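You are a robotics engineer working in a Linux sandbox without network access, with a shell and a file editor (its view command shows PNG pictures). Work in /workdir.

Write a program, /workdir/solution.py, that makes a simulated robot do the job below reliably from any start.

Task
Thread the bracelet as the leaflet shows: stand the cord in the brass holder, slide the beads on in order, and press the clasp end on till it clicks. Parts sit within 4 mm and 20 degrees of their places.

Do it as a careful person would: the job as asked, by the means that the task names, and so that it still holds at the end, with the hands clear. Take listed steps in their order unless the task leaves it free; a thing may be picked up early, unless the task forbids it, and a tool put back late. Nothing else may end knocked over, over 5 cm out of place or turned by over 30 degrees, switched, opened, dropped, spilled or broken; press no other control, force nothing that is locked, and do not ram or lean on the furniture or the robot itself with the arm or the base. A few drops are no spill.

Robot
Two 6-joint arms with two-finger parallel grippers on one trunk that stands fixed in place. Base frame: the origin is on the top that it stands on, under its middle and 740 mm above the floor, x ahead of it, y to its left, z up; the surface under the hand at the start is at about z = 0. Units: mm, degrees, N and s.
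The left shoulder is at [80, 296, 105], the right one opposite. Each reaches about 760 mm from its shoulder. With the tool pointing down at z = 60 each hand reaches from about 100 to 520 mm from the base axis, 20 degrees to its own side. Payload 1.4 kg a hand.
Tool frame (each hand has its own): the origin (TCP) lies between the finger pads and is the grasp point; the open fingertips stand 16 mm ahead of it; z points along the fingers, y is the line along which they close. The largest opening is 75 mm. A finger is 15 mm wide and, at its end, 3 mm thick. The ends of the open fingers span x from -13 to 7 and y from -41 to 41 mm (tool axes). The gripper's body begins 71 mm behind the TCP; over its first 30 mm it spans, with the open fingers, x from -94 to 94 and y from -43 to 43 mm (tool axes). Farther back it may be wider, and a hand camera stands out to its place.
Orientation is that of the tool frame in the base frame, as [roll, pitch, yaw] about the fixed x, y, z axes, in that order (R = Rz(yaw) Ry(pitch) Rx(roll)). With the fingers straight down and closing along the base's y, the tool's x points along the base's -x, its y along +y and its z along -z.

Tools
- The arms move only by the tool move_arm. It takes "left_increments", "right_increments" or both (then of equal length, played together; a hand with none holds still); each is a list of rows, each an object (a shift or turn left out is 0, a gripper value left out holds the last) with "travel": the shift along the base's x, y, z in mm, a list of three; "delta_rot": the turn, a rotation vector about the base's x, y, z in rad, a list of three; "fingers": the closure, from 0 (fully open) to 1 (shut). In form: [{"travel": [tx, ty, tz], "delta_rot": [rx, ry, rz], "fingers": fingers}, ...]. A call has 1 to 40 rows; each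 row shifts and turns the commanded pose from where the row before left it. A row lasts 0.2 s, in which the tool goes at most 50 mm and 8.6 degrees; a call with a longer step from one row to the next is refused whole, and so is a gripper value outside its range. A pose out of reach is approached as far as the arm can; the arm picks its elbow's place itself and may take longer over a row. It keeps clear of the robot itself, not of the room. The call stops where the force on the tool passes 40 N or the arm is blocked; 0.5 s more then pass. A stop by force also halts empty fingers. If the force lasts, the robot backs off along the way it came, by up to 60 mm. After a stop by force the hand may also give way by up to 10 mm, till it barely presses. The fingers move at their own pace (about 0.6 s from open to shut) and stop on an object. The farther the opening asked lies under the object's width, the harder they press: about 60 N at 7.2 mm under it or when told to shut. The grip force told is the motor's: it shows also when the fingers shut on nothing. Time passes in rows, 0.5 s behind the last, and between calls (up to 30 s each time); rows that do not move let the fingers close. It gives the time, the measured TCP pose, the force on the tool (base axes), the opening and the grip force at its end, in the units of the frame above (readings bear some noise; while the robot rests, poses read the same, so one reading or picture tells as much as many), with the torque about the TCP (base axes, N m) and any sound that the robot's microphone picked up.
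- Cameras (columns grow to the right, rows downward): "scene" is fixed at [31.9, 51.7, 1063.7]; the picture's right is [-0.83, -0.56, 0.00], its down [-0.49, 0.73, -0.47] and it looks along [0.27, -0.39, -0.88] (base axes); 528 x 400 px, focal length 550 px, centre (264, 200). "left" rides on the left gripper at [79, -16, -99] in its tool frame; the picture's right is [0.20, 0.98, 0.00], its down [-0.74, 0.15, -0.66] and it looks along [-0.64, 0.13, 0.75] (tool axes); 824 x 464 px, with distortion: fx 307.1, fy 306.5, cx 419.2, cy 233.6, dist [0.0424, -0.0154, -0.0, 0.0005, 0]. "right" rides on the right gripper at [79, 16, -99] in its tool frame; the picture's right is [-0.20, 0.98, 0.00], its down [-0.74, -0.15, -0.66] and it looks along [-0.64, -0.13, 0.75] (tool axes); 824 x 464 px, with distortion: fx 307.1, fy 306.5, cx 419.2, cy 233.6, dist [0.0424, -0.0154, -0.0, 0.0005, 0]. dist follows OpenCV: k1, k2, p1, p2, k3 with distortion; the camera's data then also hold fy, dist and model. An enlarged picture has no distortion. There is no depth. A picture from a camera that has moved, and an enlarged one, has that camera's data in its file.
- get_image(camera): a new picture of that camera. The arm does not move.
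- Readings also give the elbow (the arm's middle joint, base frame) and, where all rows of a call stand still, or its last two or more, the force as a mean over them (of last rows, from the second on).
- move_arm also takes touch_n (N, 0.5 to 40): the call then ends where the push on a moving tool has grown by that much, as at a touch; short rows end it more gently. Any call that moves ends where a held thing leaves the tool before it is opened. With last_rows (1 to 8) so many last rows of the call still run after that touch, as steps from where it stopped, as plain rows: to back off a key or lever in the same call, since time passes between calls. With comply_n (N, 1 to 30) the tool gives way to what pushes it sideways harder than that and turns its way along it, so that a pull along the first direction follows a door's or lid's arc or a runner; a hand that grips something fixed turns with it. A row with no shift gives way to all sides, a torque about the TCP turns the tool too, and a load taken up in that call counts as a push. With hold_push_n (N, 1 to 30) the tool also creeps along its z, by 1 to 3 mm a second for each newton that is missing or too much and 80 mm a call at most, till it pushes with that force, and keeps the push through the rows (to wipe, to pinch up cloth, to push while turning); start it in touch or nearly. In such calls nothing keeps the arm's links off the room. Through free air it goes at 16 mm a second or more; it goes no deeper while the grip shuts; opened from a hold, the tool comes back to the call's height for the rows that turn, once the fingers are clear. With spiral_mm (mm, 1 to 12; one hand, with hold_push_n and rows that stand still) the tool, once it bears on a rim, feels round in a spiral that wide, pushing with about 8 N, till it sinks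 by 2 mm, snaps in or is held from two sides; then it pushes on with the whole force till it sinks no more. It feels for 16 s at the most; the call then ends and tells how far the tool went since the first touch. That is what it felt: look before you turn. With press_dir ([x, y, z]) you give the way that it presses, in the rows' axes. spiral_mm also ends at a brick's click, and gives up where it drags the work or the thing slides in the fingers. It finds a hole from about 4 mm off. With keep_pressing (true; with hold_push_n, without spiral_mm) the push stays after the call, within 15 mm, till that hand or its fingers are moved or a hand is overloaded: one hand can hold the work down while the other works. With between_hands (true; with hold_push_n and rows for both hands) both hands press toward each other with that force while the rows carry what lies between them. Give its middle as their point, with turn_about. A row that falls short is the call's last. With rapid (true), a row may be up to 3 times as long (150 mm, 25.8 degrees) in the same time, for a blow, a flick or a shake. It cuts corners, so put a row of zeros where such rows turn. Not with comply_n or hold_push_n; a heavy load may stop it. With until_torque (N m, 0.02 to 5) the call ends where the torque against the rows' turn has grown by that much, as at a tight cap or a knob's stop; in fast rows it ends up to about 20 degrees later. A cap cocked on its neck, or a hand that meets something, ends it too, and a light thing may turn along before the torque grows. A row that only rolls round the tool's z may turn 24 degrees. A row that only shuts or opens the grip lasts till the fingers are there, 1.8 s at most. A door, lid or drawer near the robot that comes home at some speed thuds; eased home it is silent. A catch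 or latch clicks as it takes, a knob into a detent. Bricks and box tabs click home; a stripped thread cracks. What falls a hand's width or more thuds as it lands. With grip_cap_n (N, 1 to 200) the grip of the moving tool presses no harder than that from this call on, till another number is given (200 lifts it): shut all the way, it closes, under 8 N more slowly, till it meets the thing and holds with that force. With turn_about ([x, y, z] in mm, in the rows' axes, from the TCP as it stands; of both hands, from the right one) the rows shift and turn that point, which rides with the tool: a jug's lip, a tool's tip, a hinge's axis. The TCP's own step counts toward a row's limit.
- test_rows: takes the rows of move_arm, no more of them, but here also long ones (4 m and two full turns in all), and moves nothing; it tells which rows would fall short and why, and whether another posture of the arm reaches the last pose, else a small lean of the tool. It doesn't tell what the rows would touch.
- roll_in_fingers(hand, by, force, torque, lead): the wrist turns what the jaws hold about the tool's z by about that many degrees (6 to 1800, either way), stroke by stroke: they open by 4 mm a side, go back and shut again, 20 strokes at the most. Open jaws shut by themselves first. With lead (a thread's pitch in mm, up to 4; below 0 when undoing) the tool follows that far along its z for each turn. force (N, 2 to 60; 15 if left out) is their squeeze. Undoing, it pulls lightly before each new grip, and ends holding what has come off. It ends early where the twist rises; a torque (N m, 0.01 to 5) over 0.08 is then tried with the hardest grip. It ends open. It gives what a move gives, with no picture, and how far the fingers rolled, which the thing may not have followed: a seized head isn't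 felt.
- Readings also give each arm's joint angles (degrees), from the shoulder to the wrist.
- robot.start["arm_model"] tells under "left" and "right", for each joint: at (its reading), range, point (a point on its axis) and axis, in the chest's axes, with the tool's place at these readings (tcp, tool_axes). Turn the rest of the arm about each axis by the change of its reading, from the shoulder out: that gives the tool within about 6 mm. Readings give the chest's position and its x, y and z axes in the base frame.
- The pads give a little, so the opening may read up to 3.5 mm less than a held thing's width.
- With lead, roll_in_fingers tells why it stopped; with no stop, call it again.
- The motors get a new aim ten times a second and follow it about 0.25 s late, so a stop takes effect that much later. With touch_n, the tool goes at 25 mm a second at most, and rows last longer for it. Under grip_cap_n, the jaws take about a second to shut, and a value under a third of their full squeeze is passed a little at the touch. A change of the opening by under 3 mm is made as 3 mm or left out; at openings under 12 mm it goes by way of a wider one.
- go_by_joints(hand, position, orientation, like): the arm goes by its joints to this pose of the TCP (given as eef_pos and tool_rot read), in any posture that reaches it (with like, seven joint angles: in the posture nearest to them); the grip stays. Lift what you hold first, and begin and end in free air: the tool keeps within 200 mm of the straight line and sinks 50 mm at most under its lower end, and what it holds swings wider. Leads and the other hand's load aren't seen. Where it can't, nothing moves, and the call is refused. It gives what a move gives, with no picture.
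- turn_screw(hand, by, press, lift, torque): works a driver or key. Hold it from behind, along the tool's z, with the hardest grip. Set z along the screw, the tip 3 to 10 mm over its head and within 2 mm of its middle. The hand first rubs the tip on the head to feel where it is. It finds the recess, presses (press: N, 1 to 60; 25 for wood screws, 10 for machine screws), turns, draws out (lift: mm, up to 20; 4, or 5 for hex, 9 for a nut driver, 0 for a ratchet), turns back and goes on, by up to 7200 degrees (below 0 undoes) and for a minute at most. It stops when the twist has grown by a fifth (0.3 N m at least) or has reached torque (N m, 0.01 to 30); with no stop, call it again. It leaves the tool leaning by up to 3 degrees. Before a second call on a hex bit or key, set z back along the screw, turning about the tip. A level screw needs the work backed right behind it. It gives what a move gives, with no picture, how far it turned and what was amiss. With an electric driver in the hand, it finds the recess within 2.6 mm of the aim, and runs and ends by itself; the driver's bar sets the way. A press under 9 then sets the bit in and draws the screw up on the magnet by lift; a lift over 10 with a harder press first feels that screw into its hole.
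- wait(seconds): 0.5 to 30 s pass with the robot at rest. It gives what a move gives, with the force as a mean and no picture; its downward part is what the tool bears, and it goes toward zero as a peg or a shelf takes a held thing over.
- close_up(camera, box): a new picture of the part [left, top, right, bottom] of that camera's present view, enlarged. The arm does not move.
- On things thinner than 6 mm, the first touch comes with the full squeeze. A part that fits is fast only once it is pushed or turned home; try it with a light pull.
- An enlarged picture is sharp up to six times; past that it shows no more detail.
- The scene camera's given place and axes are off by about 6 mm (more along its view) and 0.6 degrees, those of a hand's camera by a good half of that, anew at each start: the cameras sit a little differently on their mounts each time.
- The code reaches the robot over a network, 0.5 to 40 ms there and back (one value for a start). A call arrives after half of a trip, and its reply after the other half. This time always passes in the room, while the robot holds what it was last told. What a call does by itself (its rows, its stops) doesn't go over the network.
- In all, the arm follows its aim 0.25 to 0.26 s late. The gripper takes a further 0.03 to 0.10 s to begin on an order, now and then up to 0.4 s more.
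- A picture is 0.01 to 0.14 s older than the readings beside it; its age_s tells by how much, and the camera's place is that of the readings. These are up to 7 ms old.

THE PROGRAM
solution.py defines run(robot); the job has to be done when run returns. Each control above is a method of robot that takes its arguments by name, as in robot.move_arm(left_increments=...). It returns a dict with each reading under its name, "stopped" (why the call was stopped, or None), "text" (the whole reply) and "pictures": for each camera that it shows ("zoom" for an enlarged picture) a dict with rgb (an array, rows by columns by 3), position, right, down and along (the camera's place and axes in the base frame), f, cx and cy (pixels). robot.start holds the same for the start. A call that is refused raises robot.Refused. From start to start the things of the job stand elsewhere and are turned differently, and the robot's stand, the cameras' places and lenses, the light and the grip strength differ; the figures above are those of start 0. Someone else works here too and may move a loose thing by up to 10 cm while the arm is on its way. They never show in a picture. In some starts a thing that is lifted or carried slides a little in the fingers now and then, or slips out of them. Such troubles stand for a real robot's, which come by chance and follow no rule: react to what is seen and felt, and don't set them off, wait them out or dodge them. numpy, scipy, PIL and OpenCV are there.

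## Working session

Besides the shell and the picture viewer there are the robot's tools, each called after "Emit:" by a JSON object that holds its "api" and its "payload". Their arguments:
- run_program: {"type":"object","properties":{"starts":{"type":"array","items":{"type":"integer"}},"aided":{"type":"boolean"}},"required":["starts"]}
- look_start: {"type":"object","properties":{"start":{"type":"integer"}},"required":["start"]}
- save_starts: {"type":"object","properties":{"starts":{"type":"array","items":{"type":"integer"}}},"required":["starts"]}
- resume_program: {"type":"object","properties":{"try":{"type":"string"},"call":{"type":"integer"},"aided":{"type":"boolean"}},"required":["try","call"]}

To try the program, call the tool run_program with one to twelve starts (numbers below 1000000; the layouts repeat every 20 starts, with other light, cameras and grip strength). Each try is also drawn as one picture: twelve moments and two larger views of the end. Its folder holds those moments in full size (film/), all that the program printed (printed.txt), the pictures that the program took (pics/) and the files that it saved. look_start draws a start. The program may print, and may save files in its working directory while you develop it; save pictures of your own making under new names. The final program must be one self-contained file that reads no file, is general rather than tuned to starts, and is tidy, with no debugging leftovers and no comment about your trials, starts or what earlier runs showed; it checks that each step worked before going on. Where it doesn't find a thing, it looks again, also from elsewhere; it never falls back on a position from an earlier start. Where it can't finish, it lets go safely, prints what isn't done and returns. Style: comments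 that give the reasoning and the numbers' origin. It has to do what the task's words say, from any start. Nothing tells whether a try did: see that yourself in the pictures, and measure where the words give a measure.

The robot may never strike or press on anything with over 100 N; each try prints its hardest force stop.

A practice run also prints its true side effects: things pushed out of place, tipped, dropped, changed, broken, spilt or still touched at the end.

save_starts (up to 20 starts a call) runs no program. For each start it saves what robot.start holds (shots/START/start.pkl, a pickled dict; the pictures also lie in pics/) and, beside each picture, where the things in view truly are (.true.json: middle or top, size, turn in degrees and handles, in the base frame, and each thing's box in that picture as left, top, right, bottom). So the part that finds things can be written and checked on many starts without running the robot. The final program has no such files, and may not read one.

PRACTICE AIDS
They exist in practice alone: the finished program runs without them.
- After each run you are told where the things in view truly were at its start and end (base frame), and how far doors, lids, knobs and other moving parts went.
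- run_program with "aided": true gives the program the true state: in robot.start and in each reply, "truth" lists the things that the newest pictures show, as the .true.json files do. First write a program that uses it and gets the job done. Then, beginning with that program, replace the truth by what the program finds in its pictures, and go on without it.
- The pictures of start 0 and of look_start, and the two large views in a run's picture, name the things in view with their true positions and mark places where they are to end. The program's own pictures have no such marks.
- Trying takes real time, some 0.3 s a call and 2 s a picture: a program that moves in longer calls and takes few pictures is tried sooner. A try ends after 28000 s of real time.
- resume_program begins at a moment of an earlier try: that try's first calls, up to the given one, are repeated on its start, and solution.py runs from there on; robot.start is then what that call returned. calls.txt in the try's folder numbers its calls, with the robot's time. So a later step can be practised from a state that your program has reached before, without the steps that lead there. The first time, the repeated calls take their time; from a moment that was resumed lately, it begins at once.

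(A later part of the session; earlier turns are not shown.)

```bash
cd /workdir && cat p1.py p1b.py p1c.py
```

```text
import colorsys
import copy
import itertools
import re

import cv2
import numpy as np
from scipy.spatial.transform import Rotation

X, Y, Z = np.eye(3)


def turn(w):
    """The matrix of a rotation vector (rad)."""
    return cv2.Rodrigues(np.asarray(w, float))[0]


def turn_z(degrees):
    return turn(Z * np.radians(degrees))


def rotvec(R):
    return Rotation.from_matrix(R).as_rotvec()


def unit(v):
    return v / (np.linalg.norm(v, axis=-1, keepdims=True) + 1e-12)


def bearing(v):
    return np.degrees(np.arctan2(v[1], v[0]))


class Pose:
    """A rigid placement; a @ b composes two, a(points) moves points."""

    def __init__(self, p=(0, 0, 0), R=np.eye(3)):
        self.p, self.R = np.array(p, float), np.array(R, float)

    def __call__(self, points):
        return np.asarray(points, float) @ self.R.T + self.p

    def __matmul__(self, other):
        return Pose(self(other.p), self.R @ other.R)

    def inv(self):
        return Pose(-self.p @ self.R, self.R.T)

    def moved(self, shift=0, spin=(0, 0, 0)):
        return Pose(self.p + shift, turn(spin) @ self.R)


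def oval(a, b, z, power=3.0, count=72):
    """A superellipse with half axes a and b at height z."""
    t = (np.arange(count) + 0.5) * 2 * np.pi / count
    c, s = np.cos(t), np.sin(t)
    r = (abs(c) ** power + abs(s) ** power) ** (-1 / power)
    return np.stack([a * r * c, b * r * s, np.full(count, z)], 1)


def around(loop, step):
    """Evenly spaced points on a closed polygon, with its direction at each."""
    edge = np.roll(loop, -1, 0) - loop
    ends = np.cumsum(np.linalg.norm(edge, axis=1))
    at = np.arange(step / 2, ends[-1], step)
    i = np.searchsorted(ends, at)
    along = unit(edge[i])
    return loop[i] + edge[i] - along * (ends[i] - at)[:, None], along


class Solid:
    """A convex body, known by its silhouette and by the rims drawn on its two end faces."""

    def __init__(self, skin, top=(), bottom=(), step=0.5):
        self.skin, self.step = np.vstack(skin), step
        self.rims = [(rim, 1) for rim in top] + [(rim, -1) for rim in bottom]

    def silhouette(self, eye):
        ahead = unit(self.skin.mean(0) - eye)
        side = unit(np.cross(ahead, np.eye(3)[np.argmin(abs(ahead))]))
        rays = (self.skin - eye) @ np.array([side, np.cross(ahead, side), ahead]).T
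        flat = (1000 * rays[:, :2] / rays[:, 2:]).astype('f4')
        return self.skin[cv2.convexHull(flat, returnPoints=False)[:, 0]]

    def outline(self, eye):
        """Points and directions of the edges seen from eye (all in the body's frame)."""
        loops = [self.silhouette(eye)]
        loops += [rim for rim, side in self.rims if unit(eye - rim[0])[2] * side > 0.15]
        parts = [around(loop, self.step) for loop in loops]
        return np.vstack([p for p, _ in parts]), np.vstack([d for _, d in parts])


class View:
    """A picture, freed of distortion, and the pose of the camera that took it."""

    def __init__(self, picture):
        self.rgb, self.f = picture['rgb'], picture['f']
        self.centre = np.array([picture['cx'], picture['cy']])
        self.size = np.array(self.rgb.shape[1::-1])
        if picture.get('dist') is not None:
            cx, cy = self.centre - 0.5
            lens = np.array([[self.f, 0, cx], [0, picture['fy'], cy], [0, 0, 1]])
            ideal = np.array([[self.f, 0, cx], [0, self.f, cy], [0, 0, 1]])
            maps = cv2.initUndistortRectifyMap(lens, np.array(picture['dist']), None, ideal,
                                               tuple(self.size), cv2.CV_32FC1)
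            self.rgb = cv2.remap(self.rgb, *maps, cv2.INTER_CUBIC, borderMode=cv2.BORDER_REPLICATE)
        self.smooth = cv2.GaussianBlur(self.rgb.astype('f4'), (0, 0), 0.8)
        axes = np.array([picture['right'], picture['down'], picture['along']]).T
        self.pose = Pose(picture['position'], Rotation.from_matrix(axes).as_matrix())

    def woody(self):
        """The same view with red less blue for its picture: wood and brass alone stand out."""
        view = copy.copy(self)
        red, blue = self.smooth[..., :1], self.smooth[..., 2:]
        view.smooth = (250 * (red - blue) / (red + blue + 40)).repeat(3, 2)
        return view

    def overhead(self, centre, half, grain):
        """The view as if its camera were turned straight down: a level shift then only shifts
        the picture. It covers half (mm) to each side of centre, at grain mm a pixel."""
        view = copy.copy(self)
        view.pose = Pose(self.pose.p, np.diag([1, -1, -1]))
        view.f, view.size = (self.pose.p - centre)[2] / grain, np.full(2, int(2 * half / grain))
        view.centre = view.size / 2 + (self.pose.p - centre)[:2] * [1, -1] / grain
        steps = (np.arange(view.size[0]) + 0.5 - view.size[0] / 2) * grain
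        uv = self.project(centre + steps[None, :, None] * X - steps[:, None, None] * Y)
        blur = 0.4 * grain * self.scale(centre)
        view.smooth = self.sample(uv, cv2.GaussianBlur(self.smooth, (0, 0), min(blur, 3)))
        view.smooth[~self.shows(uv, 1)] = np.nan
        return view

    def project(self, points):
        d = self.pose.inv()(points)
        return self.centre + self.f * d[..., :2] / np.maximum(d[..., 2:], 1)

    def shows(self, uv, margin=4):
        return ((uv > margin) & (uv < self.size - margin)).all(-1)

    def scale(self, point):
        """Pixels per millimetre at that point."""
        return self.f / max(self.pose.inv()(point)[2], 1)

    def sample(self, uv, image=None):
        uv = (uv - 0.5).astype('f4')
        return cv2.remap(self.smooth if image is None else image, uv[..., 0], uv[..., 1],
                         cv2.INTER_LINEAR, borderMode=cv2.BORDER_REPLICATE)

    def outline(self, shape, pose, keep=None):
        """The shape's edges in this picture: points in space, pixels and pixel normals."""
        points, along = shape.outline(pose.inv()(self.pose.p))
        points, along = pose(points), along @ pose.R.T
        uv = self.project(points)
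        tangent = unit(self.project(points + 0.05 * along) - uv)
        ok = self.shows(uv) & (True if keep is None else keep(points))
        return points[ok], uv[ok], tangent[ok, ::-1] * [-1, 1]

    def edges(self, uv, normal, reach):
        """Along each normal: how far off the likeliest edge lies (pixels), and how clear it is."""
        t = np.arange(-np.ceil(reach) - 1.5, np.ceil(reach) + 1.6, 0.5)
        line = uv[:, None] + t[:, None] * normal[:, None]
        tangent = normal[:, None, ::-1] * [-1, 1]
        profile = sum(self.sample(line + k * tangent) for k in (-2, 0, 2)) / 3
        slope = np.linalg.norm(profile[:, 2:] - profile[:, :-2], axis=2)
        before, mid, after, t = slope[:, :-2], slope[:, 1:-1], slope[:, 2:], t[2:-2]
        # Clear edges count alike, however bright: a glint must not outbid the true rim.
        clear = mid / (mid + 8) * (mid >= after) * (mid > before) * (mid > 2)
        pick = np.arange(len(uv)), (clear * np.exp(-0.5 * (t / reach) ** 2)).argmax(1)
        a, b, c = before[pick], mid[pick], after[pick]
        return t[pick[1]] + 0.25 * (a - c) / np.minimum(a - 2 * b + c, -1e-6), clear[pick]

    def fit(self, shape, pose, shift, spin, reaches, keep=None, prior=None):
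        """Draws the pose onto the edges; returns it and the share of the outline found.

        shift (mm) and spin (degrees) tell how far, along and about the base axes, the truth
        may lie from the prior pose."""
        prior = prior or pose
        trust = np.diag(1 / np.r_[np.ones(3) * shift, np.radians(np.ones(3) * spin)] ** 2)
        share = 0
        for reach in reaches:
            points, uv, normal = self.outline(shape, pose, keep)
            if len(uv) < 12:
                return pose, 0
            miss, clear = self.edges(uv, normal, reach)
            d = self.pose.inv()(points)
            slant = -(normal * d[:, :2]).sum(1) / d[:, 2]
            pull = (np.c_[normal, slant] * self.f / d[:, 2:]) @ self.pose.R.T
            J = np.c_[pull, np.cross(points - pose.p, pull)]
            drift = np.r_[pose.p - prior.p, rotvec(pose.R @ prior.R.T)]
            noise, step = max(0.6, reach / 4), np.zeros(6)
            for _ in range(6):
                # Neighbouring edge points err alike, so a whole outline counts as 40 readings.
                weight = 40 / len(uv) * clear / (noise ** 2 + (miss - J @ step) ** 2)
                step = np.linalg.solve(J.T * weight @ J + trust, J.T * weight @ miss - trust @ drift)
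            pose = pose.moved(step[:3], step[3:])
            share = np.mean((abs(miss - J @ step) < 1) * np.minimum(2 * clear, 1))
        return pose, share

    def match(self, shape, pose, shift, spin, grain, keep=None, prior=None):
        """Fits from coarse (grain mm a pixel) to fine; the share is that of the coarse fit."""
        prior = prior or pose
        pose, share = self.coarse(pose.p, grain).fit(shape, pose, shift, spin, (6, 4, 3, 2), keep, prior)
        return self.fit(shape, pose, shift, spin, (3, 2, 2), keep, prior)[0], share

    def colour(self, shape, pose, white):
        """Hue (degrees) and saturation of what lies inside the shape's silhouette."""
        uv = self.project(pose(0.85 * shape.silhouette(pose.inv()(self.pose.p))))
        mask = cv2.fillConvexPoly(np.zeros(self.smooth.shape[:2], 'u1'), uv.astype('i4'), 1)
        hue, saturation, _ = colorsys.rgb_to_hsv(*(cv2.mean(self.smooth, mask)[:3] / white + 1e-3))
        return 360 * hue, saturation

    def search(self, shape, poses, reach, keep=None):
        """Slides each pose up to reach (mm) across the picture; returns (score, pose), best first.

        Only the direction of edges is compared, so that colour, light and reflections matter
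        little."""
        gx, gy = (cv2.Sobel(self.smooth, -1, *d, scale=1 / 8) for d in ((1, 0), (0, 1)))
        field = np.dstack([(gx * gx - gy * gy).sum(2), 2 * (gx * gy).sum(2)])
        field = np.nan_to_num(field / ((gx * gx + gy * gy).sum(2)[..., None] + 30))
        r = int(reach * self.scale(poses[0].p)) + 1
        field = cv2.copyMakeBorder(field, *[r] * 4, cv2.BORDER_CONSTANT)
        found = []
        for pose in poses:
            _, uv, normal = self.outline(shape, pose, keep)
            if len(uv) < 12:
                continue
            cells = uv.astype(int) + r
            low, high = cells.min(0), cells.max(0) + 1
            stamp = np.zeros((*(high - low)[::-1], 2), 'f4')
            np.add.at(stamp, tuple((cells - low).T[::-1]),
                      np.c_[normal[:, 0] ** 2 - normal[:, 1] ** 2, 2 * normal.prod(1)] / len(uv))
            window = field[low[1] - r:high[1] + r, low[0] - r:high[0] + r]
            _, score, _, at = cv2.minMaxLoc(cv2.matchTemplate(window, stamp, cv2.TM_CCORR))
            shift = self.pose.R[:, :2] @ (np.array(at) - r) / self.scale(pose.p)
            found.append((score, pose.moved(shift)))
        return sorted(found, key=lambda f: -f[0])

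    def coarse(self, point, grain):
        """The view shrunk to grain mm a pixel at that point."""
        view, k = copy.copy(self), min(1, 1 / (grain * self.scale(point)))
        view.smooth = cv2.resize(self.smooth, None, fx=k, fy=k, interpolation=cv2.INTER_AREA)
        view.f, view.centre, view.size = self.f * k, self.centre * k, np.array(view.smooth.shape[1::-1])
        return view


# The sizes below are the parts' own (mm), measured with this robot's camera.

def barrel(a, b, height, taper, power, crease=True, cap=None):
    """A bead about its middle, long axis along x: its wall draws in by taper toward both ends."""
    skin = [oval(a - taper * abs(z) ** power, b - taper * abs(z) ** power, z * height / 2)
            for z in np.sin(np.linspace(-np.pi / 2, np.pi / 2, 15))]
    bottom, top = [[oval(*HOLE, z)] + [oval(a - taper, b - taper, z)] * crease
                   for z in (-height / 2, height / 2)]
    solid = Solid(skin, [oval(cap, cap, height / 2, 2)] if cap else top, bottom)
    solid.half = np.array([a, b, height / 2])
    return solid


HOLE = 5.9, 3.97
CERAMIC = barrel(8.95, 7.12, 12.92, 1.19, 4.1)
# Each kind's shape, hue (degrees; None for silver) and range of saturation. The two spares,
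# a blue and a copper bead, have hues of 231 and 20 and so match none of these.
KINDS = {
    'spacer': (barrel(7.47, 5.55, 8.93, 0.4, 8.7, crease=False), None, (0, 0.2)),
    'teal': (CERAMIC, 181, (0.35, 1)),
    'gold': (barrel(8.02, 6.1, 10.9, 0.8, 2.2), 41, (0.52, 1)),
    'red': (CERAMIC, 359, (0.35, 1)),
    'crystal': (barrel(7.6, 5.67, 19.9, 0.38, 29), 40, (0.14, 0.5)),
    'clasp': (barrel(7.47, 5.52, 16.0, 0.53, 30, crease=False, cap=3.27), None, (0, 0.2)),
}
# The leaflet's order, from the holder up.
ORDER = 'spacer', 'teal', 'gold', 'red', 'crystal', 'red', 'gold', 'teal', 'spacer', 'clasp'


def slab(half_x, half_y, low, high, radius, crease=False, step=2.5):
    """A box with rounded edges; with crease, the rim of its top shows all round."""
    ball = np.vstack([oval(np.cos(t), np.cos(t), np.sin(t), 2, 16)
                      for t in np.linspace(-1.5, 1.5, 7)]) * radius
    square = np.array([(1, 1, 0), (-1, 1, 0), (-1, -1, 0), (1, -1, 0)])
    inner = square * [half_x - radius, half_y - radius, 0]
    skin = [corner + z * Z + ball for corner in inner for z in (low + radius, high - radius)]
    rim = inner + 0.7 * radius * square + (high - 0.3 * radius) * Z
    return Solid(skin, [rim] * crease, step=step)


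class Group:
    """Several shapes in one frame."""

    def __init__(self, *parts):
        self.parts = parts

    def outline(self, eye):
        return tuple(map(np.vstack, zip(*[part.outline(eye) for part in self.parts])))


class Felt:
    """The felt of a tray, as far as it shows: up to a wall's foot, or up to the rim that hides it."""

    def outline(self, eye):
        half, points, along = (71.3, 52.4), [], []
        for axis, out, run in ((0, X, Y), (0, -X, Y), (1, Y, X), (1, -Y, X)):
            edge = half[axis] * out + 4 * Z
            if eye @ out > half[axis]:
                edge = edge + 0.35 * out + 8.7 * Z
            steps = np.arange(8 - half[1 - axis], half[1 - axis] - 8, 2.5)
            points += [edge + s * run for s in steps]
            along += [run] * len(steps)
        return np.array(points), np.array(along)


TRAY = Group(slab(78, 59.1, 2, 13.9, 2.55), Felt())
HOLDER = Group(slab(55, 35, 0, 8, 1.7), slab(20, 17, 7.5, 30, 0.5, crease=True, step=1.5))
BLOCK = slab(30, 30, 0, 22, 1.0)
# The cord is stiff: an oval shaft with a chamfered tip, on a silver foot.
CORD_LENGTH, FOOT_HEIGHT = 195, 20
FOOT = Solid([oval(7.5 - inset, 5.5 - inset, z) for inset, z in ((0.6, 0), (0, 1), (0, 19), (0.6, 20))])
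SHAFT = Solid([oval(4.98, 2.9, z, 3.3) for z in (FOOT_HEIGHT, CORD_LENGTH)], step=1)
CORD = Group(FOOT, SHAFT)
TIP = Solid([oval(4.98, 2.9, -60, 3.3), oval(4.98, 2.9, -1.13, 3.3), oval(4.03, 2.07, 0, 3.3)],
            top=[oval(4.03, 2.07, 0, 3.3)], step=0.3)
CORD_GRIP = np.array([0, 0, 9])  # where the shaft crosses the pads (tool axes)
# Heights over the bench: the floors of the block's and the holder's sockets, the holder's top.
BLOCK_FLOOR, HOLDER_FLOOR, HOLDER_TOP = 6, 14, 30
```

```bash
cd /workdir && cat p2.py
```

```text
class GiveUp(Exception):
    """The job cannot go on; the text tells why."""


class Slipped(Exception):
    """What the fingers held has left them."""


def axes_for(heading, lean):
    """Tool axes: fingers down, leaning toward heading (degrees), closing across it."""
    return turn_z(heading) @ turn(-Y * np.radians(lean)) @ np.diag([-1, 1, -1])


def polar(azimuth, radius):
    return radius * turn_z(azimuth) @ X


def row_between(a, b):
    return {'travel': (b.p - a.p).tolist(), 'delta_rot': rotvec(b.R @ a.R.T).tolist()}


class Kinematics:
    """The right arm, from the model that the robot gives of itself."""

    MOVING = [0, 1, 3, 4, 5, 6]  # the third of the seven listed joints is a dummy
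    STIFFNESS = np.array([80, 80, 80, 10, 10, 10])  # N m/rad, from how each yields to a load

    def __init__(self, start):
        model = start['arm_model']['right']
        chest = Pose(start['chest position'], np.transpose(start['chest axes']))
        self.at, self.range, points, axes = (np.array(model[key])[self.MOVING]
                                             for key in ('at', 'range', 'point', 'axis'))
        self.points, self.axes = chest(points), unit(axes @ chest.R.T)
        self.tool = chest @ Pose(model['tcp'], Rotation.from_matrix(np.transpose(model['tool_axes'])).as_matrix())
        self.base = self.points[0] * [1, 1, 0]

    def forward(self, joints):
        """The tool's pose, and each joint's point and axis."""
        link, points, axes = Pose(), [], []
        for point, axis, angle in zip(self.points, self.axes, np.radians(joints - self.at)):
            points.append(link(point))
            axes.append(link.R @ axis)
            R = turn(axis * angle)
            link = link @ Pose(point - R @ point, R)
        return link @ self.tool, np.array(points), np.array(axes)

    def solve(self, pose, spare=2):
        """Joint angles, elbow up and spare degrees short of every limit; None if there are none."""
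        azimuth = bearing(pose.p - self.base)
        joints = np.array([azimuth, 10, 90, 60, 90, (azimuth - bearing(pose.R[:, 1]) + 270) % 360 - 180])
        for _ in range(50):
            tool, points, axes = self.forward(joints)
            error = np.r_[pose.p - tool.p, 200 * rotvec(pose.R @ tool.R.T)]
            if abs(error).max() < 0.05:
                room = np.minimum(joints - self.range[:, 0], self.range[:, 1] - joints)
                return joints if room.min() >= spare else None
            J = np.vstack([np.cross(axes, tool.p - points).T, 200 * axes.T])
            step = np.degrees(np.linalg.solve(J.T @ J + 25 * np.eye(6), J.T @ error))
            joints = joints + step * min(1, 20 / abs(step).max())
        return None


class Hand:
    """The right hand and its camera.

    The motors' readings are some degrees off the truth. Hence poses are kept in a frame that is
    levelled anew at each place (see level), and whatever must be exact is measured in the same
    picture, or the same posture, as the thing it has to meet."""

    # Boxes round the fingers, the body with the camera, and the wrist (tool axes, low and high corner).
    BOXES = np.array([[(-40, -40, -71), (10, 40, 16)], [(-94, -43, -130), (105, 45, -71)],
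                      [(-40, -40, -190), (45, 40, -130)]])

    def __init__(self, robot):
        self.robot, self.model = robot, Kinematics(robot.start)
        self.tilt, self.rise = np.eye(3), 0.0
        self.holding, self.heard = False, ''
        self.bench = None  # the holder's pose, which tells where wall, leaflet and loom are
        self.cord = None  # where the cord stands
        self.note(robot.start)
        self.given_mount = self.read.inv() @ View(robot.start['pictures']['right']).pose
        self.mount = self.given_mount

    def note(self, reply):
        self.read = Pose(reply['right_eef_pos'],
                         Rotation.from_euler('xyz', reply['right_tool_rot'], degrees=True).as_matrix())
        self.joints = np.array(reply['right_joint angles'])[Kinematics.MOVING]
        self.width = reply['right_width']
        self.heard += str(reply.get('heard', ''))

    def levelled(self, read):
        return Pose(read.p + self.rise * Z, self.tilt @ read.R)

    def as_read(self, pose):
        return Pose(pose.p - self.rise * Z, self.tilt.T @ pose.R)

    @property
    def pose(self):
        return self.levelled(self.read)

    def level(self, seen):
        """Corrects the frame by a thing known to stand flat on the bench; returns its new pose."""
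        upright = turn(np.cross(seen.R[:, 2], Z))
        place = self.pose.p + upright @ (seen.p - self.pose.p)
        self.tilt, self.rise = upright @ self.tilt, self.rise - place[2]
        return Pose(place * [1, 1, 0], upright @ seen.R)

    def look(self, point=None, span=0):
        """A picture; with a point, enlarged so that span (mm) about it fills the height."""
        if point is None:
            picture = self.robot.get_image(camera='right')['pictures']['right']
        else:
            wide = self.robot.start['pictures']['right']
            size = np.array(wide['rgb'].shape[1::-1])
            x, y, depth = (self.pose @ self.mount).inv()(point)
            k = wide['f'] / max(depth, 1)
            half = size / 2 * np.clip(k * span / size[1], 1 / 6, 1)
            middle = np.clip([wide['cx'] + k * x, wide['cy'] + k * y], half, size - half)
            box = [int(round(edge)) for edge in (*(middle - half), *(middle + half))]
            picture = self.robot.close_up(camera='right', box=box)['pictures']['zoom']
        view = View(picture)
        self.read = view.pose @ self.given_mount.inv()
        view.pose = self.pose @ self.mount
        return view

    def send(self, rows, **options):
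        """Plays the rows; returns whether they ran to their end."""
        for first in range(0, len(rows), 40):
            reply = self.robot.move_arm(right_increments=rows[first:first + 40], **options)
            self.note(reply)
            if self.holding and self.width < 3:
                self.holding = False
                raise Slipped
            if reply['stopped']:
                return False
        return True

    def move(self, shift, spin=np.zeros(3), pace=25):
        """A straight move from where the last one ended, at most pace mm and 6 degrees a row."""
        count = int(max(np.linalg.norm(shift) / pace, np.degrees(np.linalg.norm(spin)) / 6)) + 1
        row = {'travel': (shift / count).tolist(), 'delta_rot': (spin / count).tolist()}
        return self.send([row] * count + [{}])

    def go(self, goal, pace=25):
        """Goes straight to the goal; friction may leave it 2 or 3 mm short."""
        self.move(goal.p - self.pose.p, rotvec(goal.R @ self.pose.R.T), pace)

    def creep(self, point, goal, within):
        """Brings a point of the tool down to the goal, and to within so many mm of it sideways.

        The joints stick for 1 to 3 mm and then jump, unless they are kept moving one way. So the
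        hand sinks all along, the more slowly the farther it is off, and steers in small steps."""
        for _ in range(30):
            error = goal - self.pose(point)
            off, left = np.hypot(*error[:2]), -error[2]
            if left < 0.6 and off < within:
                return
            sink = np.clip(left / 3, 1, 5) if off < within + left / 6 else 0.3
            steer = error[:2] * min(0.8, (0.7 + off / 3) / (off + 1e-9))
            self.move(np.r_[steer, -sink * (left > 0.6)])

    def open(self, width):
        self.holding = False
        self.send([{'fingers': 1 - width / 75}])

    def close(self, force):
        self.send([{'fingers': 1}, {}], grip_cap_n=force)

    def lower(self, depth):
        """Goes down by depth (mm) unless something bears the hand; returns how far it got.

        The arm is soft, about 1 mm a newton: trailing its aim by 7 mm is a light touch, and more
        than friction can account for. That push is taken back."""
        start, sunk, lag = self.pose.p[2], 0, 0
        while lag < 7 and sunk < depth - 1:
            step = np.clip(depth - sunk, 2, 3)
            self.move(-step * Z)
            lag, sunk = lag + step - (start - self.pose.p[2] - sunk), start - self.pose.p[2]
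        if lag > 3:
            self.move((lag - 2) * Z)
        return sunk

    def push(self, point, forces, done):
        """Pushes straight down at a point of the tool with each force (N) in turn, until done().

        A plain downward aim would bend the soft wrist and shove the work sideways. So each joint
        is aimed off by just the angle that its share of the force will bend it back."""
        start, joints = self.read, self.joints
        _, points, axes = self.model.forward(joints)
        lever = np.cross(axes, start(point) - points)[:, 2] / 1000
        aim, aims = self.model.forward(joints)[0], []
        shift, spin = np.zeros(3), np.zeros(3)
        for force in forces:
            aims.append(aim)
            aim = self.model.forward(joints - np.degrees(lever * force / Kinematics.STIFFNESS))[0]
            aim = aim.moved(shift, spin)
            if not self.send([row_between(aims[-1], aim), {}, {}]):
                return done()
            if done():
                break
            # What the model misses shows as a sideways or turning drift, and is fed back.
            drift = rotvec(start.R @ self.read.R.T)
            aside = (start(point) - self.read(point)) * [1, 1, 0] - np.cross(drift, self.read.R @ point)
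            shift, spin = shift + 0.6 * aside, spin + 0.6 * drift
        back = [aim] + aims[::-1]
        self.send([row_between(a, b) for a, b in zip(back, back[1:])] + [{}])
        return done()

    def clearance(self, joints):
        """How far (mm) the arm stays from the standing cord and from what bounds the bench."""
        read, points, _ = self.model.forward(joints)
        tool, gap = self.levelled(read), np.inf
        arm = np.vstack([points[2:5], (points[2] + points[3]) / 2])
        if self.cord is not None:
            rod = self.cord * [1, 1, 0] + np.arange(20, 220, 10)[:, None] * Z
            local = tool.inv()(rod)[:, None]
            outside = np.maximum(0, np.maximum(self.BOXES[:, 0] - local, local - self.BOXES[:, 1]))
            gap = min(np.linalg.norm(outside, axis=2).min() - 5,
                      np.linalg.norm(rod[:, None] - arm, axis=2).min() - 60)
        if self.bench is not None:
            corners = tool([c for box in self.BOXES for c in itertools.product(*box.T)])
            for places, radius in ((corners, 0), (arm, 55)):
                # From the holder: the wall is 345 mm to the right, the loom's parts (135 high)
                # begin 350 mm to the left, the leaflet leans back from 145 mm behind.
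                right, behind, up = self.bench.inv()(places).T
                bounds = [345 - right, np.maximum(350 + right, up - 135), 145 + 0.25 * up - behind]
                gap = min(gap, np.min(bounds) - radius)
        return gap

    def lookout(self, azimuth, radius=180, lean=5):
        """A pose drawn in toward the arm's base, where it can swing past everything on the bench."""
        return Pose(self.model.base + polar(azimuth, radius) + 170 * Z, axes_for(azimuth, lean))

    def allows(self, pose, margin=12):
        """The joint angles for a pose that is in reach and clear of things, else None."""
        joints = self.model.solve(self.as_read(pose))
        return joints if joints is not None and self.clearance(joints) >= margin else None

    def route(self, goal, then=()):
        """Rows of a clear way to the goal, from which the poses in then can be reached; or None."""
        ends = [self.allows(pose) for pose in (goal, *then)]
        if any(end is None for end in ends):
            return None
        start, end = self.joints, ends[0]
        margin = min(25, self.clearance(start), self.clearance(end)) - 3
        floor = min(55, self.pose.p[2], goal.p[2]) - 5
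        first, last = (self.model.solve(self.lookout(joints[0])) for joints in (start, end))
        for via in ([], [last], [first], [first, last]):
            stops = [start, *via, end]
            # Steps of 3.5 degrees at the shoulder and 6 at the wrist stay within a row's limits.
            path = [start] + [joints for a, b in zip(stops, stops[1:]) for joints in np.linspace(
                a, b, int(max(abs(b - a)[:3].max() / 3.5, abs(b - a)[3:].max() / 6)) + 2)[1:]]
            poses = [self.model.forward(joints)[0] for joints in path]
            if min(pose.p[2] for pose in poses) + self.rise < floor or min(map(self.clearance, path)) < margin:
                continue
            # Only the robot knows whether the hand would meet its own body.
            probe = poses[:-1:len(poses) // 25 + 2] + [poses[-1]] + [self.as_read(pose) for pose in then]
            verdict = self.robot.test_rows(right_increments=[row_between(*ab) for ab in zip(probe, probe[1:])])
            if 'every row is in reach' in verdict['text']:
                return self.rows_along(poses)
            short = re.search(r'row (\d+)', verdict['text'])
            if short and int(short[1]) >= len(probe) - 1 - len(then):
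                return None
        return None

    @staticmethod
    def rows_along(poses):
        rows = []
        for row in map(row_between, poses, poses[1:]):
            count = int(max(np.linalg.norm(row['travel']) / 45, np.linalg.norm(row['delta_rot']) / 0.14)) + 1
            rows += [{key: [x / count for x in value] for key, value in row.items()}] * count
        return rows + [{}]

    def travel(self, goal, then=()):
        """Goes to the goal by a clear way; returns False if there is none."""
        rows = self.route(goal, then)
        if rows is None:
            return False
        if not self.send(rows) or np.linalg.norm(self.pose.p - goal.p) > 25:
            raise GiveUp('the arm was stopped on its way')
        return True
```

```bash
cd /workdir && cat p3.py
```

```text
def flat_things(view, shape, swing):
    """Where on the bench a wooden shape may stand, turned up to swing degrees from crosswise.

    Returns (merit, pose); true finds have a merit of about 1.2 to 1.9."""
    wood = view.woody()
    top, rough = wood.overhead(np.array([320, -200, 10]), 480, 3), []
    for x, y in itertools.product((190, 330, 470), range(-500, 201, 140)):
        poses = [Pose((x, y, 0), turn_z(yaw - 90)) for yaw in range(-swing, swing + 1, 7)]
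        rough += top.search(shape, poses, 75)[:1]
    found = []
    for score, pose in distinct(rough, 40)[:4]:
        pose, share = wood.fit(shape, pose, 8, 5, (8, 6, 4, 3, 2, 2))
        found.append((score + share, Pose(pose.p * [1, 1, 0], turn_z(bearing(pose.R[:, 0])))))
    return [find for find in found if find[0] > 1.15]


def distinct(finds, apart):
    """The finds (merit, pose, ...), best first, less those that lie close to a better one."""
    kept = []
    for find in sorted(finds, key=lambda find: -find[0]):
        if all(np.linalg.norm(find[1].p - other[1].p) > apart for other in kept):
            kept.append(find)
    return kept


def locate(view, shape, guess, reach, swing=8):
    """The pose of a wooden shape within reach (mm) and swing (degrees) of the guess, or None."""
    wood = view.woody()
    poses = [Pose(guess.p, turn_z(yaw) @ guess.R) for yaw in range(-swing, swing + 1, 4)]
    for score, pose in wood.overhead(guess.p + 10 * Z, 110 + reach, 2).search(shape, poses, reach)[:1]:
        pose, share = wood.match(shape, pose, 10, 5, 1)
        if score > 0.25 and share > 0.6 and pose.R[2, 2] > np.cos(np.radians(10)):
            return pose
    return None


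def fingertip_error(views, hand_poses):
    """How far the camera sits from its given place (tool axes), told by the open fingertips.

    The dark fingers keep their place while the background changes, so the brightest of several
    pictures shows them against something light."""
    eye, rays = (hand_poses[0].inv() @ views[0].pose).p, []
    steps = np.arange(10, -10, -0.05)
    for side in (-1, 1):
        tip = np.array([7, side * 39.2, 16])
        patch = tip + steps[:, None, None] * unit(np.cross(Y, tip - eye)) + steps[None, :, None] * Y
        red = np.max([view.sample(view.project(pose(patch)))[..., 0] for view, pose in zip(views, hand_poses)], 0)
        dark, light = np.percentile(red, (4, 70))
        _, labels, stats, _ = cv2.connectedComponentsWithStats((red < 0.55 * dark + 0.45 * light).astype('u1'))
        finger = 1 + stats[1:, cv2.CC_STAT_AREA].argmax()
        row = stats[finger, cv2.CC_STAT_TOP]
        ray = patch[row, int(np.flatnonzero(labels[row + 20] == finger).mean())] - eye
        rays.append(ray / np.hypot(ray[0], ray[2]))
    distance = 78.4 / (rays[1][1] - rays[0][1])
    return np.array([7, 0, 16]) - distance * (rays[0] + rays[1]) / 2 - eye


def bead_grip(bead, height, heading, lean):
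    """The tool's pose for a bead: the fingertips' near corner just behind and below its middle."""
    R = axes_for(heading, lean)
    corner = bead.p - polar(heading, 3 + max(0, 28 - lean) / 14) - min(height / 2 - 1.5, 4.5) * Z
    lowest = min(0, (R @ [-11.7, 0, 0])[2])
    return Pose(corner - lowest * Z - R @ [7, 0, 16], R)


class Job:
    # The cord's tip is in reach only with the tool leaning 25 degrees or more; beads are taken so.
    LEAN = 28

    def __init__(self, robot):
        self.hand = Hand(robot)
        self.white = np.ones(3)
        self.holder = self.block = self.tip = None
        self.trays, self.beads = [], []
        self.stack = HOLDER_FLOOR + FOOT_HEIGHT  # where the next bead will come to rest
        self.tip_looks = 0

    # Finding things

    def survey(self):
        """Swings round close to the base; finds holder, trays and block, and checks the camera."""
        hand, views, tips, poses = self.hand, [], [], []
        hand.open(75)
        first = hand.joints[0]
        for azimuth in [first] + [a for a in (0, 35, 70) if abs(a - first) > 15]:
            if hand.travel(hand.lookout(azimuth)):
                views.append(hand.look())
                tips.append(hand.look(hand.pose([7, 0, 16]), 65))
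                poses.append(hand.pose)
        error = fingertip_error(tips, poses)
        if np.linalg.norm(error) < 12:
            hand.mount = hand.mount.moved(error)
        # Most of what is seen is the grey bench, which gives the camera's colour cast.
        pixels = np.vstack([view.smooth[::4, ::4].reshape(-1, 3) for view in views])
        pixels = pixels[(pixels.sum(1) > 250) & (pixels.max(1) < 250)]
        self.white = np.median(pixels / pixels.mean(1, keepdims=True), 0)
        for azimuth, radius, lean in ((None, 0, 0), (17, 200, 15), (52, 200, 15), (-15, 150, -5), (52, 150, -5)):
            if azimuth is not None and hand.travel(hand.lookout(azimuth, radius, lean)):
                views.append(hand.look())
            if self.read_layout(views):
                return
        raise GiveUp('holder, cord and both trays were not all found')

    def read_layout(self, views):
        def best(shape, swing, apart, not_near=()):
            finds = distinct([find for view in views for find in flat_things(view, shape, swing)], apart)
            return [pose for _, pose in finds if all(np.linalg.norm(pose.p - other.p) > 75 for other in not_near)]

        self.trays = best(TRAY, 91, 100)[:2]
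        holders = [self.holder] if self.tip else best(HOLDER, 21, 60, self.trays)[:1]
        # Seen from afar, the holder's brass and a tray's corner both look much like the block.
        blocks = [self.block] if self.tip else best(BLOCK, 49, 40, self.trays + holders)[:1]
        if holders:
            self.hand.bench = self.holder = holders[0]
        if blocks and not self.tip:
            self.block, self.hand.cord = blocks[0], blocks[0].p
        return len(self.trays) == 2 and holders and blocks

    def level_on(self, view, shape, guess, reach, swing=8):
        """Finds a flat thing again and levels the frame, and the view, on it; returns its pose or None."""
        seen = locate(view, shape, guess, reach, swing)
        if seen is None:
            return None
        if shape is not TRAY:
            seen = view.fit(shape, seen, 3, 2, (3, 2, 2))[0]
        seen = self.hand.level(seen)
        view.pose = self.hand.pose @ self.hand.mount
        return seen

    def level_near(self, view, point):
        """Levels on the tray at that point, if there is one."""
        for i, tray in enumerate(self.trays):
            if np.linalg.norm(tray.p - point) < 130:
                self.trays[i] = self.level_on(view, TRAY, tray, 35) or tray
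                if self.trays[i] is not tray:
                    return

    def has_colour(self, view, kind, pose):
        shape, wanted, (least, most) = KINDS[kind]
        hue, saturation = view.colour(shape, pose, self.white)
        return least <= saturation <= most and (wanted is None or abs((hue - wanted + 180) % 360 - 180) < 11)

    def beads_at(self, view, point, reach):
        """The beads standing within reach (mm) of a point, as (merit, pose, kind)."""
        top, finds = view.overhead(point * [1, 1, 0] + 10 * Z, reach + 25, 0.5), []
        for kind, (shape, _, _) in KINDS.items():
            poses = [Pose((*point[:2], 3 + shape.half[2]), turn_z(yaw)) for yaw in range(0, 180, 15)]
            for score, pose in top.search(shape, poses, reach)[:1]:
                if score > 0.5 and self.has_colour(view, kind, pose):
                    pose, share = view.match(shape, pose, 5, (1.5, 1.5, 10), 0.3)
                    finds.append((score + share, pose, kind))
        return [find for find in distinct(finds, 12) if find[0] > 1.35]

    def scan(self, point):
        """Looks over the 170 mm round a point from above, and notes the beads there."""
        hand = self.hand
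        azimuth, distance = bearing(point - hand.model.base), np.hypot(*(point - hand.model.base)[:2])
        hand.open(75)
        for radius in sorted((140, 180, 220, 260), key=lambda r: abs(r + 30 - distance)):
            # The camera is 90 mm behind the fingers and 250 over the beads; its view is free
            # of the fingers about 21 degrees off the tool's axis.
            lean = np.clip(np.degrees(np.arctan2(distance - radius + 90, 250)) - 21, -10, 15)
            if hand.travel(hand.lookout(azimuth, radius, lean)):
                break
        else:
            return
        view = hand.look(point, 170)
        self.level_near(view, point)
        tiles = [point + (x, y, 0) for x, y in itertools.product(range(-72, 73, 36), repeat=2)]
        finds = [find for tile in tiles if view.shows(view.project(tile)) for find in self.beads_at(view, tile, 21)]
        self.beads = distinct(finds + [(0, *bead[1:]) for bead in self.beads], 20)

    def find(self, kind, last=None):
        """A loose bead of that kind: a known one, else looked for round its last place, then all over."""
        def places():
            if last is not None:
                yield last
            yield from [tray.p for tray in self.trays]
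            if last is not None:
                yield from [last + polar(azimuth, 110) for azimuth in range(0, 360, 60)]
            self.survey()
            yield from [tray.p for tray in self.trays]
            yield from [self.holder((right, behind, 0)) for behind in (-70, 60, -200) for right in range(-280, 281, 140)]

        for place in itertools.chain([None], places()):
            if place is not None:
                self.scan(place * [1, 1, 0])
            for bead in self.beads:
                if bead[2] == kind:
                    self.beads.remove(bead)
                    return bead[1]
        raise GiveUp(f'no loose {kind} bead was found')

    def in_hand(self, view, shape, held, keep, reach, swing):
        """Where the held thing sits (tool frame); it may have slid by reach (mm) and swing (degrees).

        One picture tells depth only to about 0.8 mm, so that is left as it was unless the thing has slid."""
        pose, pivot = self.hand.pose @ held, self.hand.pose.R[:, 1]
        best, share = view.match(shape, pose, 0.25, 0.7, 0.2, keep)
        to_beat = share + 0.12 if np.linalg.norm(best.p - pose.p) < 0.9 else share - 0.1
        turned = [pose.moved(spin=pivot * np.radians(angle)) for angle in range(-swing, swing + 1, 10)]
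        for _, guess in view.coarse(pose.p, 0.4).search(shape, turned, reach, keep)[:2]:
            loose, share = view.match(shape, guess, 3, 1 + swing / 6, 0.2, keep)
            if share > to_beat:
                best, to_beat = loose, share
        return self.hand.pose.inv() @ best

    # The cord

    def cord_lean(self):
        """As upright as the wrist allows on the whole way, for the camera to keep the foot in view."""
        for lean in (15, 20, 25, 30):
            way = [self.cord_grip(place, lean).moved(42 * Z) for place in (self.block, self.holder)]
            if all(self.hand.model.solve(self.hand.as_read(pose), 1) is not None for pose in way):
                return lean
        raise GiveUp('the cord is out of reach')

    @staticmethod
    def cord_grip(place, lean):
        """The lowest grip that keeps the gripper's body 12 mm or more over the cord's top."""
        R = axes_for(bearing(place.R[:, 1]), lean)
        return Pose(place.p + (146 - 0.8 * lean) * Z - R @ CORD_GRIP, R)

    @staticmethod
    def hanging(foot):
        """The pose, in the tool's frame, of a cord that runs from that foot up through the pads."""
        up = unit(CORD_GRIP - foot)
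        across = unit(np.cross(up, -Y))
        return Pose(foot, np.array([np.cross(across, up), across, up]).T)

    def take_cord(self):
        """Grips the cord by its narrow sides; returns the pose of its foot in the tool's frame."""
        hand = self.hand
        for _ in range(5):
            lean = self.cord_lean()
            hand.open(45)
            if not hand.travel(self.cord_grip(self.block, lean).moved(10 * Z - 75 * self.block.R[:, 1])):
                raise GiveUp('there is no clear way to the cord')
            for back, reach in ((30, 60), (0, 20), (0, 8)):
                block = self.level_on(hand.look(self.block.p + 15 * Z, 70 + 2 * reach), BLOCK, self.block, reach, 16)
                if block is None:
                    break
                self.block, hand.cord = block, block.p
                grip = self.cord_grip(block, lean)
                if reach > 8:
                    hand.go(grip.moved(5 * Z - back * block.R[:, 1]))
            else:
                hand.creep(CORD_GRIP, grip(CORD_GRIP), 1)
                hand.close(30)
                block = self.level_on(hand.look(block.p + 15 * Z, 80), BLOCK, block, 6) or block
                if 8 < hand.width < 11:
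                    hand.holding, hand.cord = True, None
                    return self.hanging(hand.pose.inv()(block.p + BLOCK_FLOOR * Z))
                hand.open(45)
            hand.move(-60 * self.block.R[:, 1])
            self.survey()
        raise GiveUp('the cord could not be gripped')

    def stand_cord(self):
        hand = self.hand
        held = self.take_cord()

        def above_socket(gap):
            return self.holder.moved((HOLDER_TOP + gap) * Z)

        def near_foot(points):
            return held.inv()(hand.pose.inv()(points))[:, 2] < 45

        hand.move(40 * Z, pace=10)
        # From 40 mm short of the socket the whole holder is in view.
        hand.go(above_socket(16).moved(-40 * self.holder.R[:, 1]) @ held.inv(), pace=15)
        holder = self.level_on(hand.look(self.holder.p + 25 * Z, 140), HOLDER, self.holder, 50)
        if holder is None:
            raise GiveUp('the holder is not where it was seen')
        self.holder = holder
        # Depth is the least sure of what the camera tells, so misses are met fore and aft.
        for bias in (0, 0, -0.8, 0.8, -1.6, 1.6, 0, -2.4, 2.4):
            hand.go(above_socket(15) @ held.inv(), pace=10)
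            for gap in (7, 0.5):
                view = hand.look(self.holder.p + 35 * Z, 65)
                self.holder = hand.level(view.match(HOLDER, self.holder, 2.5, 0.4, 0.6)[0])
                view.pose = hand.pose @ hand.mount
                held = self.hanging(self.in_hand(view, CORD, held, near_foot, 15, 0).p)
                hand.creep(held.p, above_socket(gap).p + bias * self.holder.R[:, 1], 0.4 + gap / 20)
            hand.lower(hand.pose(held.p)[2] - HOLDER_FLOOR - 1)
            if hand.pose(held.p)[2] < HOLDER_FLOOR + 6:
                break
            hand.move(8 * Z)
        else:
            raise GiveUp('the cord would not go into the holder')
        self.press(CORD_GRIP)
        hand.open(40)
        hand.bench, hand.cord = self.holder, self.holder.p
        hand.move(-80 * self.holder.R[:, 1])
        self.learn_tip()

    def press(self, point):
        """Presses what is held straight down, ever harder, until it snaps home."""
        hand = self.hand
        hand.close(60)
        hand.heard = ''
        return hand.push(point, np.arange(3, 40, 2.5), lambda: re.search('snap|click', hand.heard))

    def learn_tip(self):
        """From behind the cord's tip, in the posture for threading, levels on the holder."""
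        hand = self.hand
        self.tip = self.holder.moved((HOLDER_FLOOR + CORD_LENGTH) * Z)
        R = axes_for(bearing(self.holder.R[:, 1]), self.LEAN)
        if not hand.travel(Pose(self.tip.p - 75 * self.holder.R[:, 1] + 10 * Z, R)):
            raise GiveUp('the tip of the cord is out of reach')
        holder = self.level_on(hand.look(self.holder.p + 15 * Z, 110), HOLDER, self.holder, 30)
        if holder is None:
            raise GiveUp('the holder is not seen from above')
        self.holder, self.tip = holder, holder.moved((HOLDER_FLOOR + CORD_LENGTH) * Z)
        self.high_frame, self.station = (hand.tilt, hand.rise), hand.pose
        if not self.see_tip(hand.look(self.tip.p - 8 * Z, 50), 12, 25):
            raise GiveUp('the cord does not stand in the holder')

    def see_tip(self, view, reach, length):
        """Measures the cord's tip by its top length (mm); returns whether it was seen."""
        def keep(points):
            return points[:, 2] > self.tip.p[2] - length

        for score, pose in view.coarse(self.tip.p, 0.4).search(TIP, [self.tip], reach, keep):
            pose, share = view.match(TIP, pose, 4, 1, 0.2, keep)
            if score + share > 1.1:
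                # Across the picture each look is exact; along the ray it is averaged with earlier ones.
                self.tip_looks = min(self.tip_looks + 1, 5)
                ray = unit(pose.p - view.pose.p)
                place = pose.p - ray * ((pose.p - self.tip.p) @ ray) * (1 - 1 / self.tip_looks)
                self.tip = Pose(place, self.tip.R)
                return True
        return False

    # The beads

    def grips(self, bead, kind):
        """Ways to take a bead, as (heading, lean): first that for threading, then makeshift ones."""
        azimuth = bearing(bead.p - self.hand.model.base)
        yaw = bearing(bead.R[:, 0])
        headings = sorted((azimuth + (yaw + quarter - azimuth + 180) % 360 - 180 for quarter in (0, 90, 180, 270)),
                          key=lambda heading: abs(heading - azimuth))
        lengthwise = [heading for heading in headings if round((heading - yaw) / 90) % 2]
        return ([(heading, self.LEAN) for heading in lengthwise]
                + [(heading, lean) for lean in (15, 3, -10) for heading in lengthwise]
                + [(heading, lean) for lean in (15, 3, -10) for heading in headings if heading not in lengthwise])

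    def approach(self, grip):
        """Goes to 50 mm over a grip, if the grip itself, with 3 mm to spare, is in reach too."""
        inward = unit((self.hand.model.base - grip.p) * [1, 1, 0])
        return self.hand.travel(grip.moved(50 * Z), [grip.moved(3 * (inward - Z))])

    def pick(self, kind):
        """Takes up a bead of that kind; returns its pose in the tool's frame."""
        hand, shape = self.hand, KINDS[kind][0]
        height, bead = 2 * shape.half[2], self.find(kind)
        for _ in range(8):
            for heading, lean in self.grips(bead, kind):
                if self.approach(bead_grip(bead, height, heading, lean)):
                    break
            else:
                raise GiveUp(f'the {kind} bead is out of reach')
            size = shape.half[round((heading - bearing(bead.R[:, 0])) / 90 + 1) % 2] * 2
            hand.open(size + 11)
            self.level_near(hand.look(), bead.p)
            for above, reach in ((14, 25), (0, 8), (0, 5)):
                seen = [find[1] for find in self.beads_at(hand.look(bead.p, 20 + 2 * reach), bead.p, reach)
                        if find[2] == kind]
                swing = (bearing(seen[0].R[:, 0]) - bearing(bead.R[:, 0]) + 90) % 180 - 90 if seen else 0
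                if not seen or abs(swing) > 15:
                    break
                bead, heading = Pose(seen[0].p, turn_z(bearing(bead.R[:, 0]) + swing)), heading + swing
                grip = bead_grip(bead, height, heading, lean)
                if above:
                    hand.go(grip.moved(above * Z), pace=12)
                else:
                    hand.creep(grip.inv()(bead.p), bead.p, 1)
            else:
                hand.close(18)
                hand.holding = -3 < hand.width - size < 1
                if hand.holding:
                    held = hand.pose.inv() @ bead
                    hand.move(55 * Z, pace=15)
                    return self.squared(held)
                hand.open(size + 11)
            hand.move(max(0, 65 - hand.pose.p[2]) * Z)
            bead = seen[0] if seen else self.find(kind, bead.p)
        raise GiveUp(f'the {kind} bead could not be gripped')

    @staticmethod
    def squared(held):
        """The pads centre a bead and turn it square to themselves; its long axis is named to the right."""
        axis = np.argmax(abs(held.R[1]))
        R = turn(np.cross(held.R[:, axis], Y * np.sign(held.R[1, axis]))) @ held.R
        return Pose(held.p * [1, 0, 1], R @ turn_z(180) if R[1, 0] > 0.7 else R)

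    def fit_for_threading(self, held):
        """Whether the tool could bring the bead, held so, over the cord's tip."""
        up = held.R[:, 2]
        return held.R[1, 0] < -0.9 and 24 < np.degrees(np.arctan2(-up[0], -up[2])) < 45

    def free_places(self):
        """Bare places on the bench, nearest first, at an easy distance from the arm's base."""
        def room(place, thing, half):
            return np.linalg.norm(np.maximum(abs(thing.inv()(place)[:2]) - half, 0))

        things = [(tray, (78, 59)) for tray in self.trays] + [(self.holder, (55, 35)), (self.block, (30, 30))]
        things += [(bead[1], (10, 10)) for bead in self.beads]
        places = [self.holder((right, behind, 0)) for right in range(-220, 221, 20) for behind in range(-200, 61, 20)]
        places = [place for place in places if min(room(place, *thing) for thing in things) > 36
                  and 235 < np.linalg.norm(place - self.hand.model.base) < 400]
        return sorted(places, key=lambda place: np.linalg.norm(place - self.hand.pose.p))

    def set_down(self, kind, held):
        """Stands the held bead on the bench, where it can then be taken in the grip for threading."""
        hand, half = self.hand, KINDS[kind][0].half
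        for place in self.free_places():
            azimuth = bearing(place - hand.model.base)
            for heading in (azimuth, azimuth - 35, azimuth + 35):
                bead = Pose(place + half[2] * Z, turn_z(heading - 90))
                if hand.allows(bead_grip(bead, 2 * half[2], heading, self.LEAN), 25) is None:
                    continue
                for pose in (bead, bead @ Pose(R=turn_z(180))):
                    if self.approach(pose @ held.inv()):
                        self.level_near(hand.look(), place)
                        hand.go(pose.moved(14 * Z) @ held.inv(), pace=12)
                        hand.lower(30)
                        bead = hand.pose @ held
                        hand.open(hand.width + 12)
                        hand.move(55 * Z)
                        self.beads.insert(0, (2, bead, kind))
                        return
        raise GiveUp(f'there is no room to set the {kind} bead down')

    def onto_cord(self, kind, held):
        """Brings the held bead over the tip and down onto it; returns its pose in the tool's frame."""
        hand, shape = self.hand, KINDS[kind][0]
        hand.tilt, hand.rise = self.high_frame
        ahead = self.tip.R[:, 1]

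        def above_tip(gap):
            return self.tip.moved((gap + shape.half[2]) * Z) @ held.inv()

        def past_finger(points):
            return hand.pose.inv()(points)[:, 1] < shape.half[0] - 1.5

        if not hand.travel(above_tip(18).moved(-45 * ahead)):
            raise GiveUp('there is no clear way to the tip of the cord')
        # Depth is the least sure of what the camera tells, so misses are met fore and aft.
        for bias in (0, -1.3, 1.3, 0, -2.6, 2.6):
            hand.go(above_tip(15))
            for gap, next_gap in ((15, 7), (7, 0.5)):
                view = hand.look(self.tip.p + (gap / 2 + shape.half[2] - 7) * Z, gap + 2 * shape.half[2] + 20)
                held = self.in_hand(view, shape, held, past_finger, 6, 30)
                if not self.fit_for_threading(held):
                    return held, False
                if not self.see_tip(view, 10, 14):
                    raise GiveUp('the tip of the cord is not where it was')
                mouth = held(-shape.half[2] * Z)
                hand.creep(mouth, self.tip.p + next_gap * Z + bias * ahead, 0.5 + next_gap / 20)
            hand.lower(hand.pose(mouth)[2] - self.tip.p[2] + 8)
            if hand.pose(mouth)[2] < self.tip.p[2] - 4:
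                return held, True
            hand.move(8 * Z)
        raise GiveUp(f'the {kind} bead would not go onto the cord')

    def let_go(self):
        hand = self.hand
        hand.open(hand.width + 14)
        hand.move(-50 * self.tip.R[:, 1])
        hand.go(self.station)

    def rests_on_stack(self, kind):
        shape = KINDS[kind][0]
        place = self.holder.moved((self.stack + shape.half[2]) * Z)
        view = self.hand.look(place.p, 60)
        poses = [place.moved(spin=Z * np.radians(twist)) for twist in (-15, 0, 15)]
        score, pose = view.coarse(place.p, 0.5).search(shape, poses, 4)[0]
        return score > 0.45 and self.has_colour(view, kind, pose)

    def thread(self, kind):
        hand = self.hand
        for _ in range(6):
            try:
                held, on = self.pick(kind), False
                if self.fit_for_threading(held):
                    held, on = self.onto_cord(kind, held)
                if not on:
                    self.set_down(kind, held)
                    continue
                if kind == 'clasp':
                    snapped = self.press(held.p)
                    self.let_go()
                    if not snapped:
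                        raise GiveUp('the clasp end did not click')
                    return
                hand.lower(25)
                self.let_go()
                self.rests_on_stack(kind)
                self.stack += 2 * KINDS[kind][0].half[2]
                return
            except Slipped:
                raise GiveUp('slipped')
        raise GiveUp(f'the {kind} bead could not be threaded')


def run(robot):
    job = Job(robot)
    steps = [('stand the cord in the holder', job.stand_cord)]
    steps += [(f'put on the {kind}', lambda kind=kind: job.thread(kind)) for kind in ORDER]
    try:
        job.survey()
        for tray in job.trays:
            job.scan(tray.p)
        while steps:
            steps[0][1]()
            steps.pop(0)
        print('The bracelet is threaded and its clasp end has clicked.')
    except GiveUp as reason:
        print(f'Stopped, as {reason}. Not done:', '; '.join(name for name, _ in steps))
```

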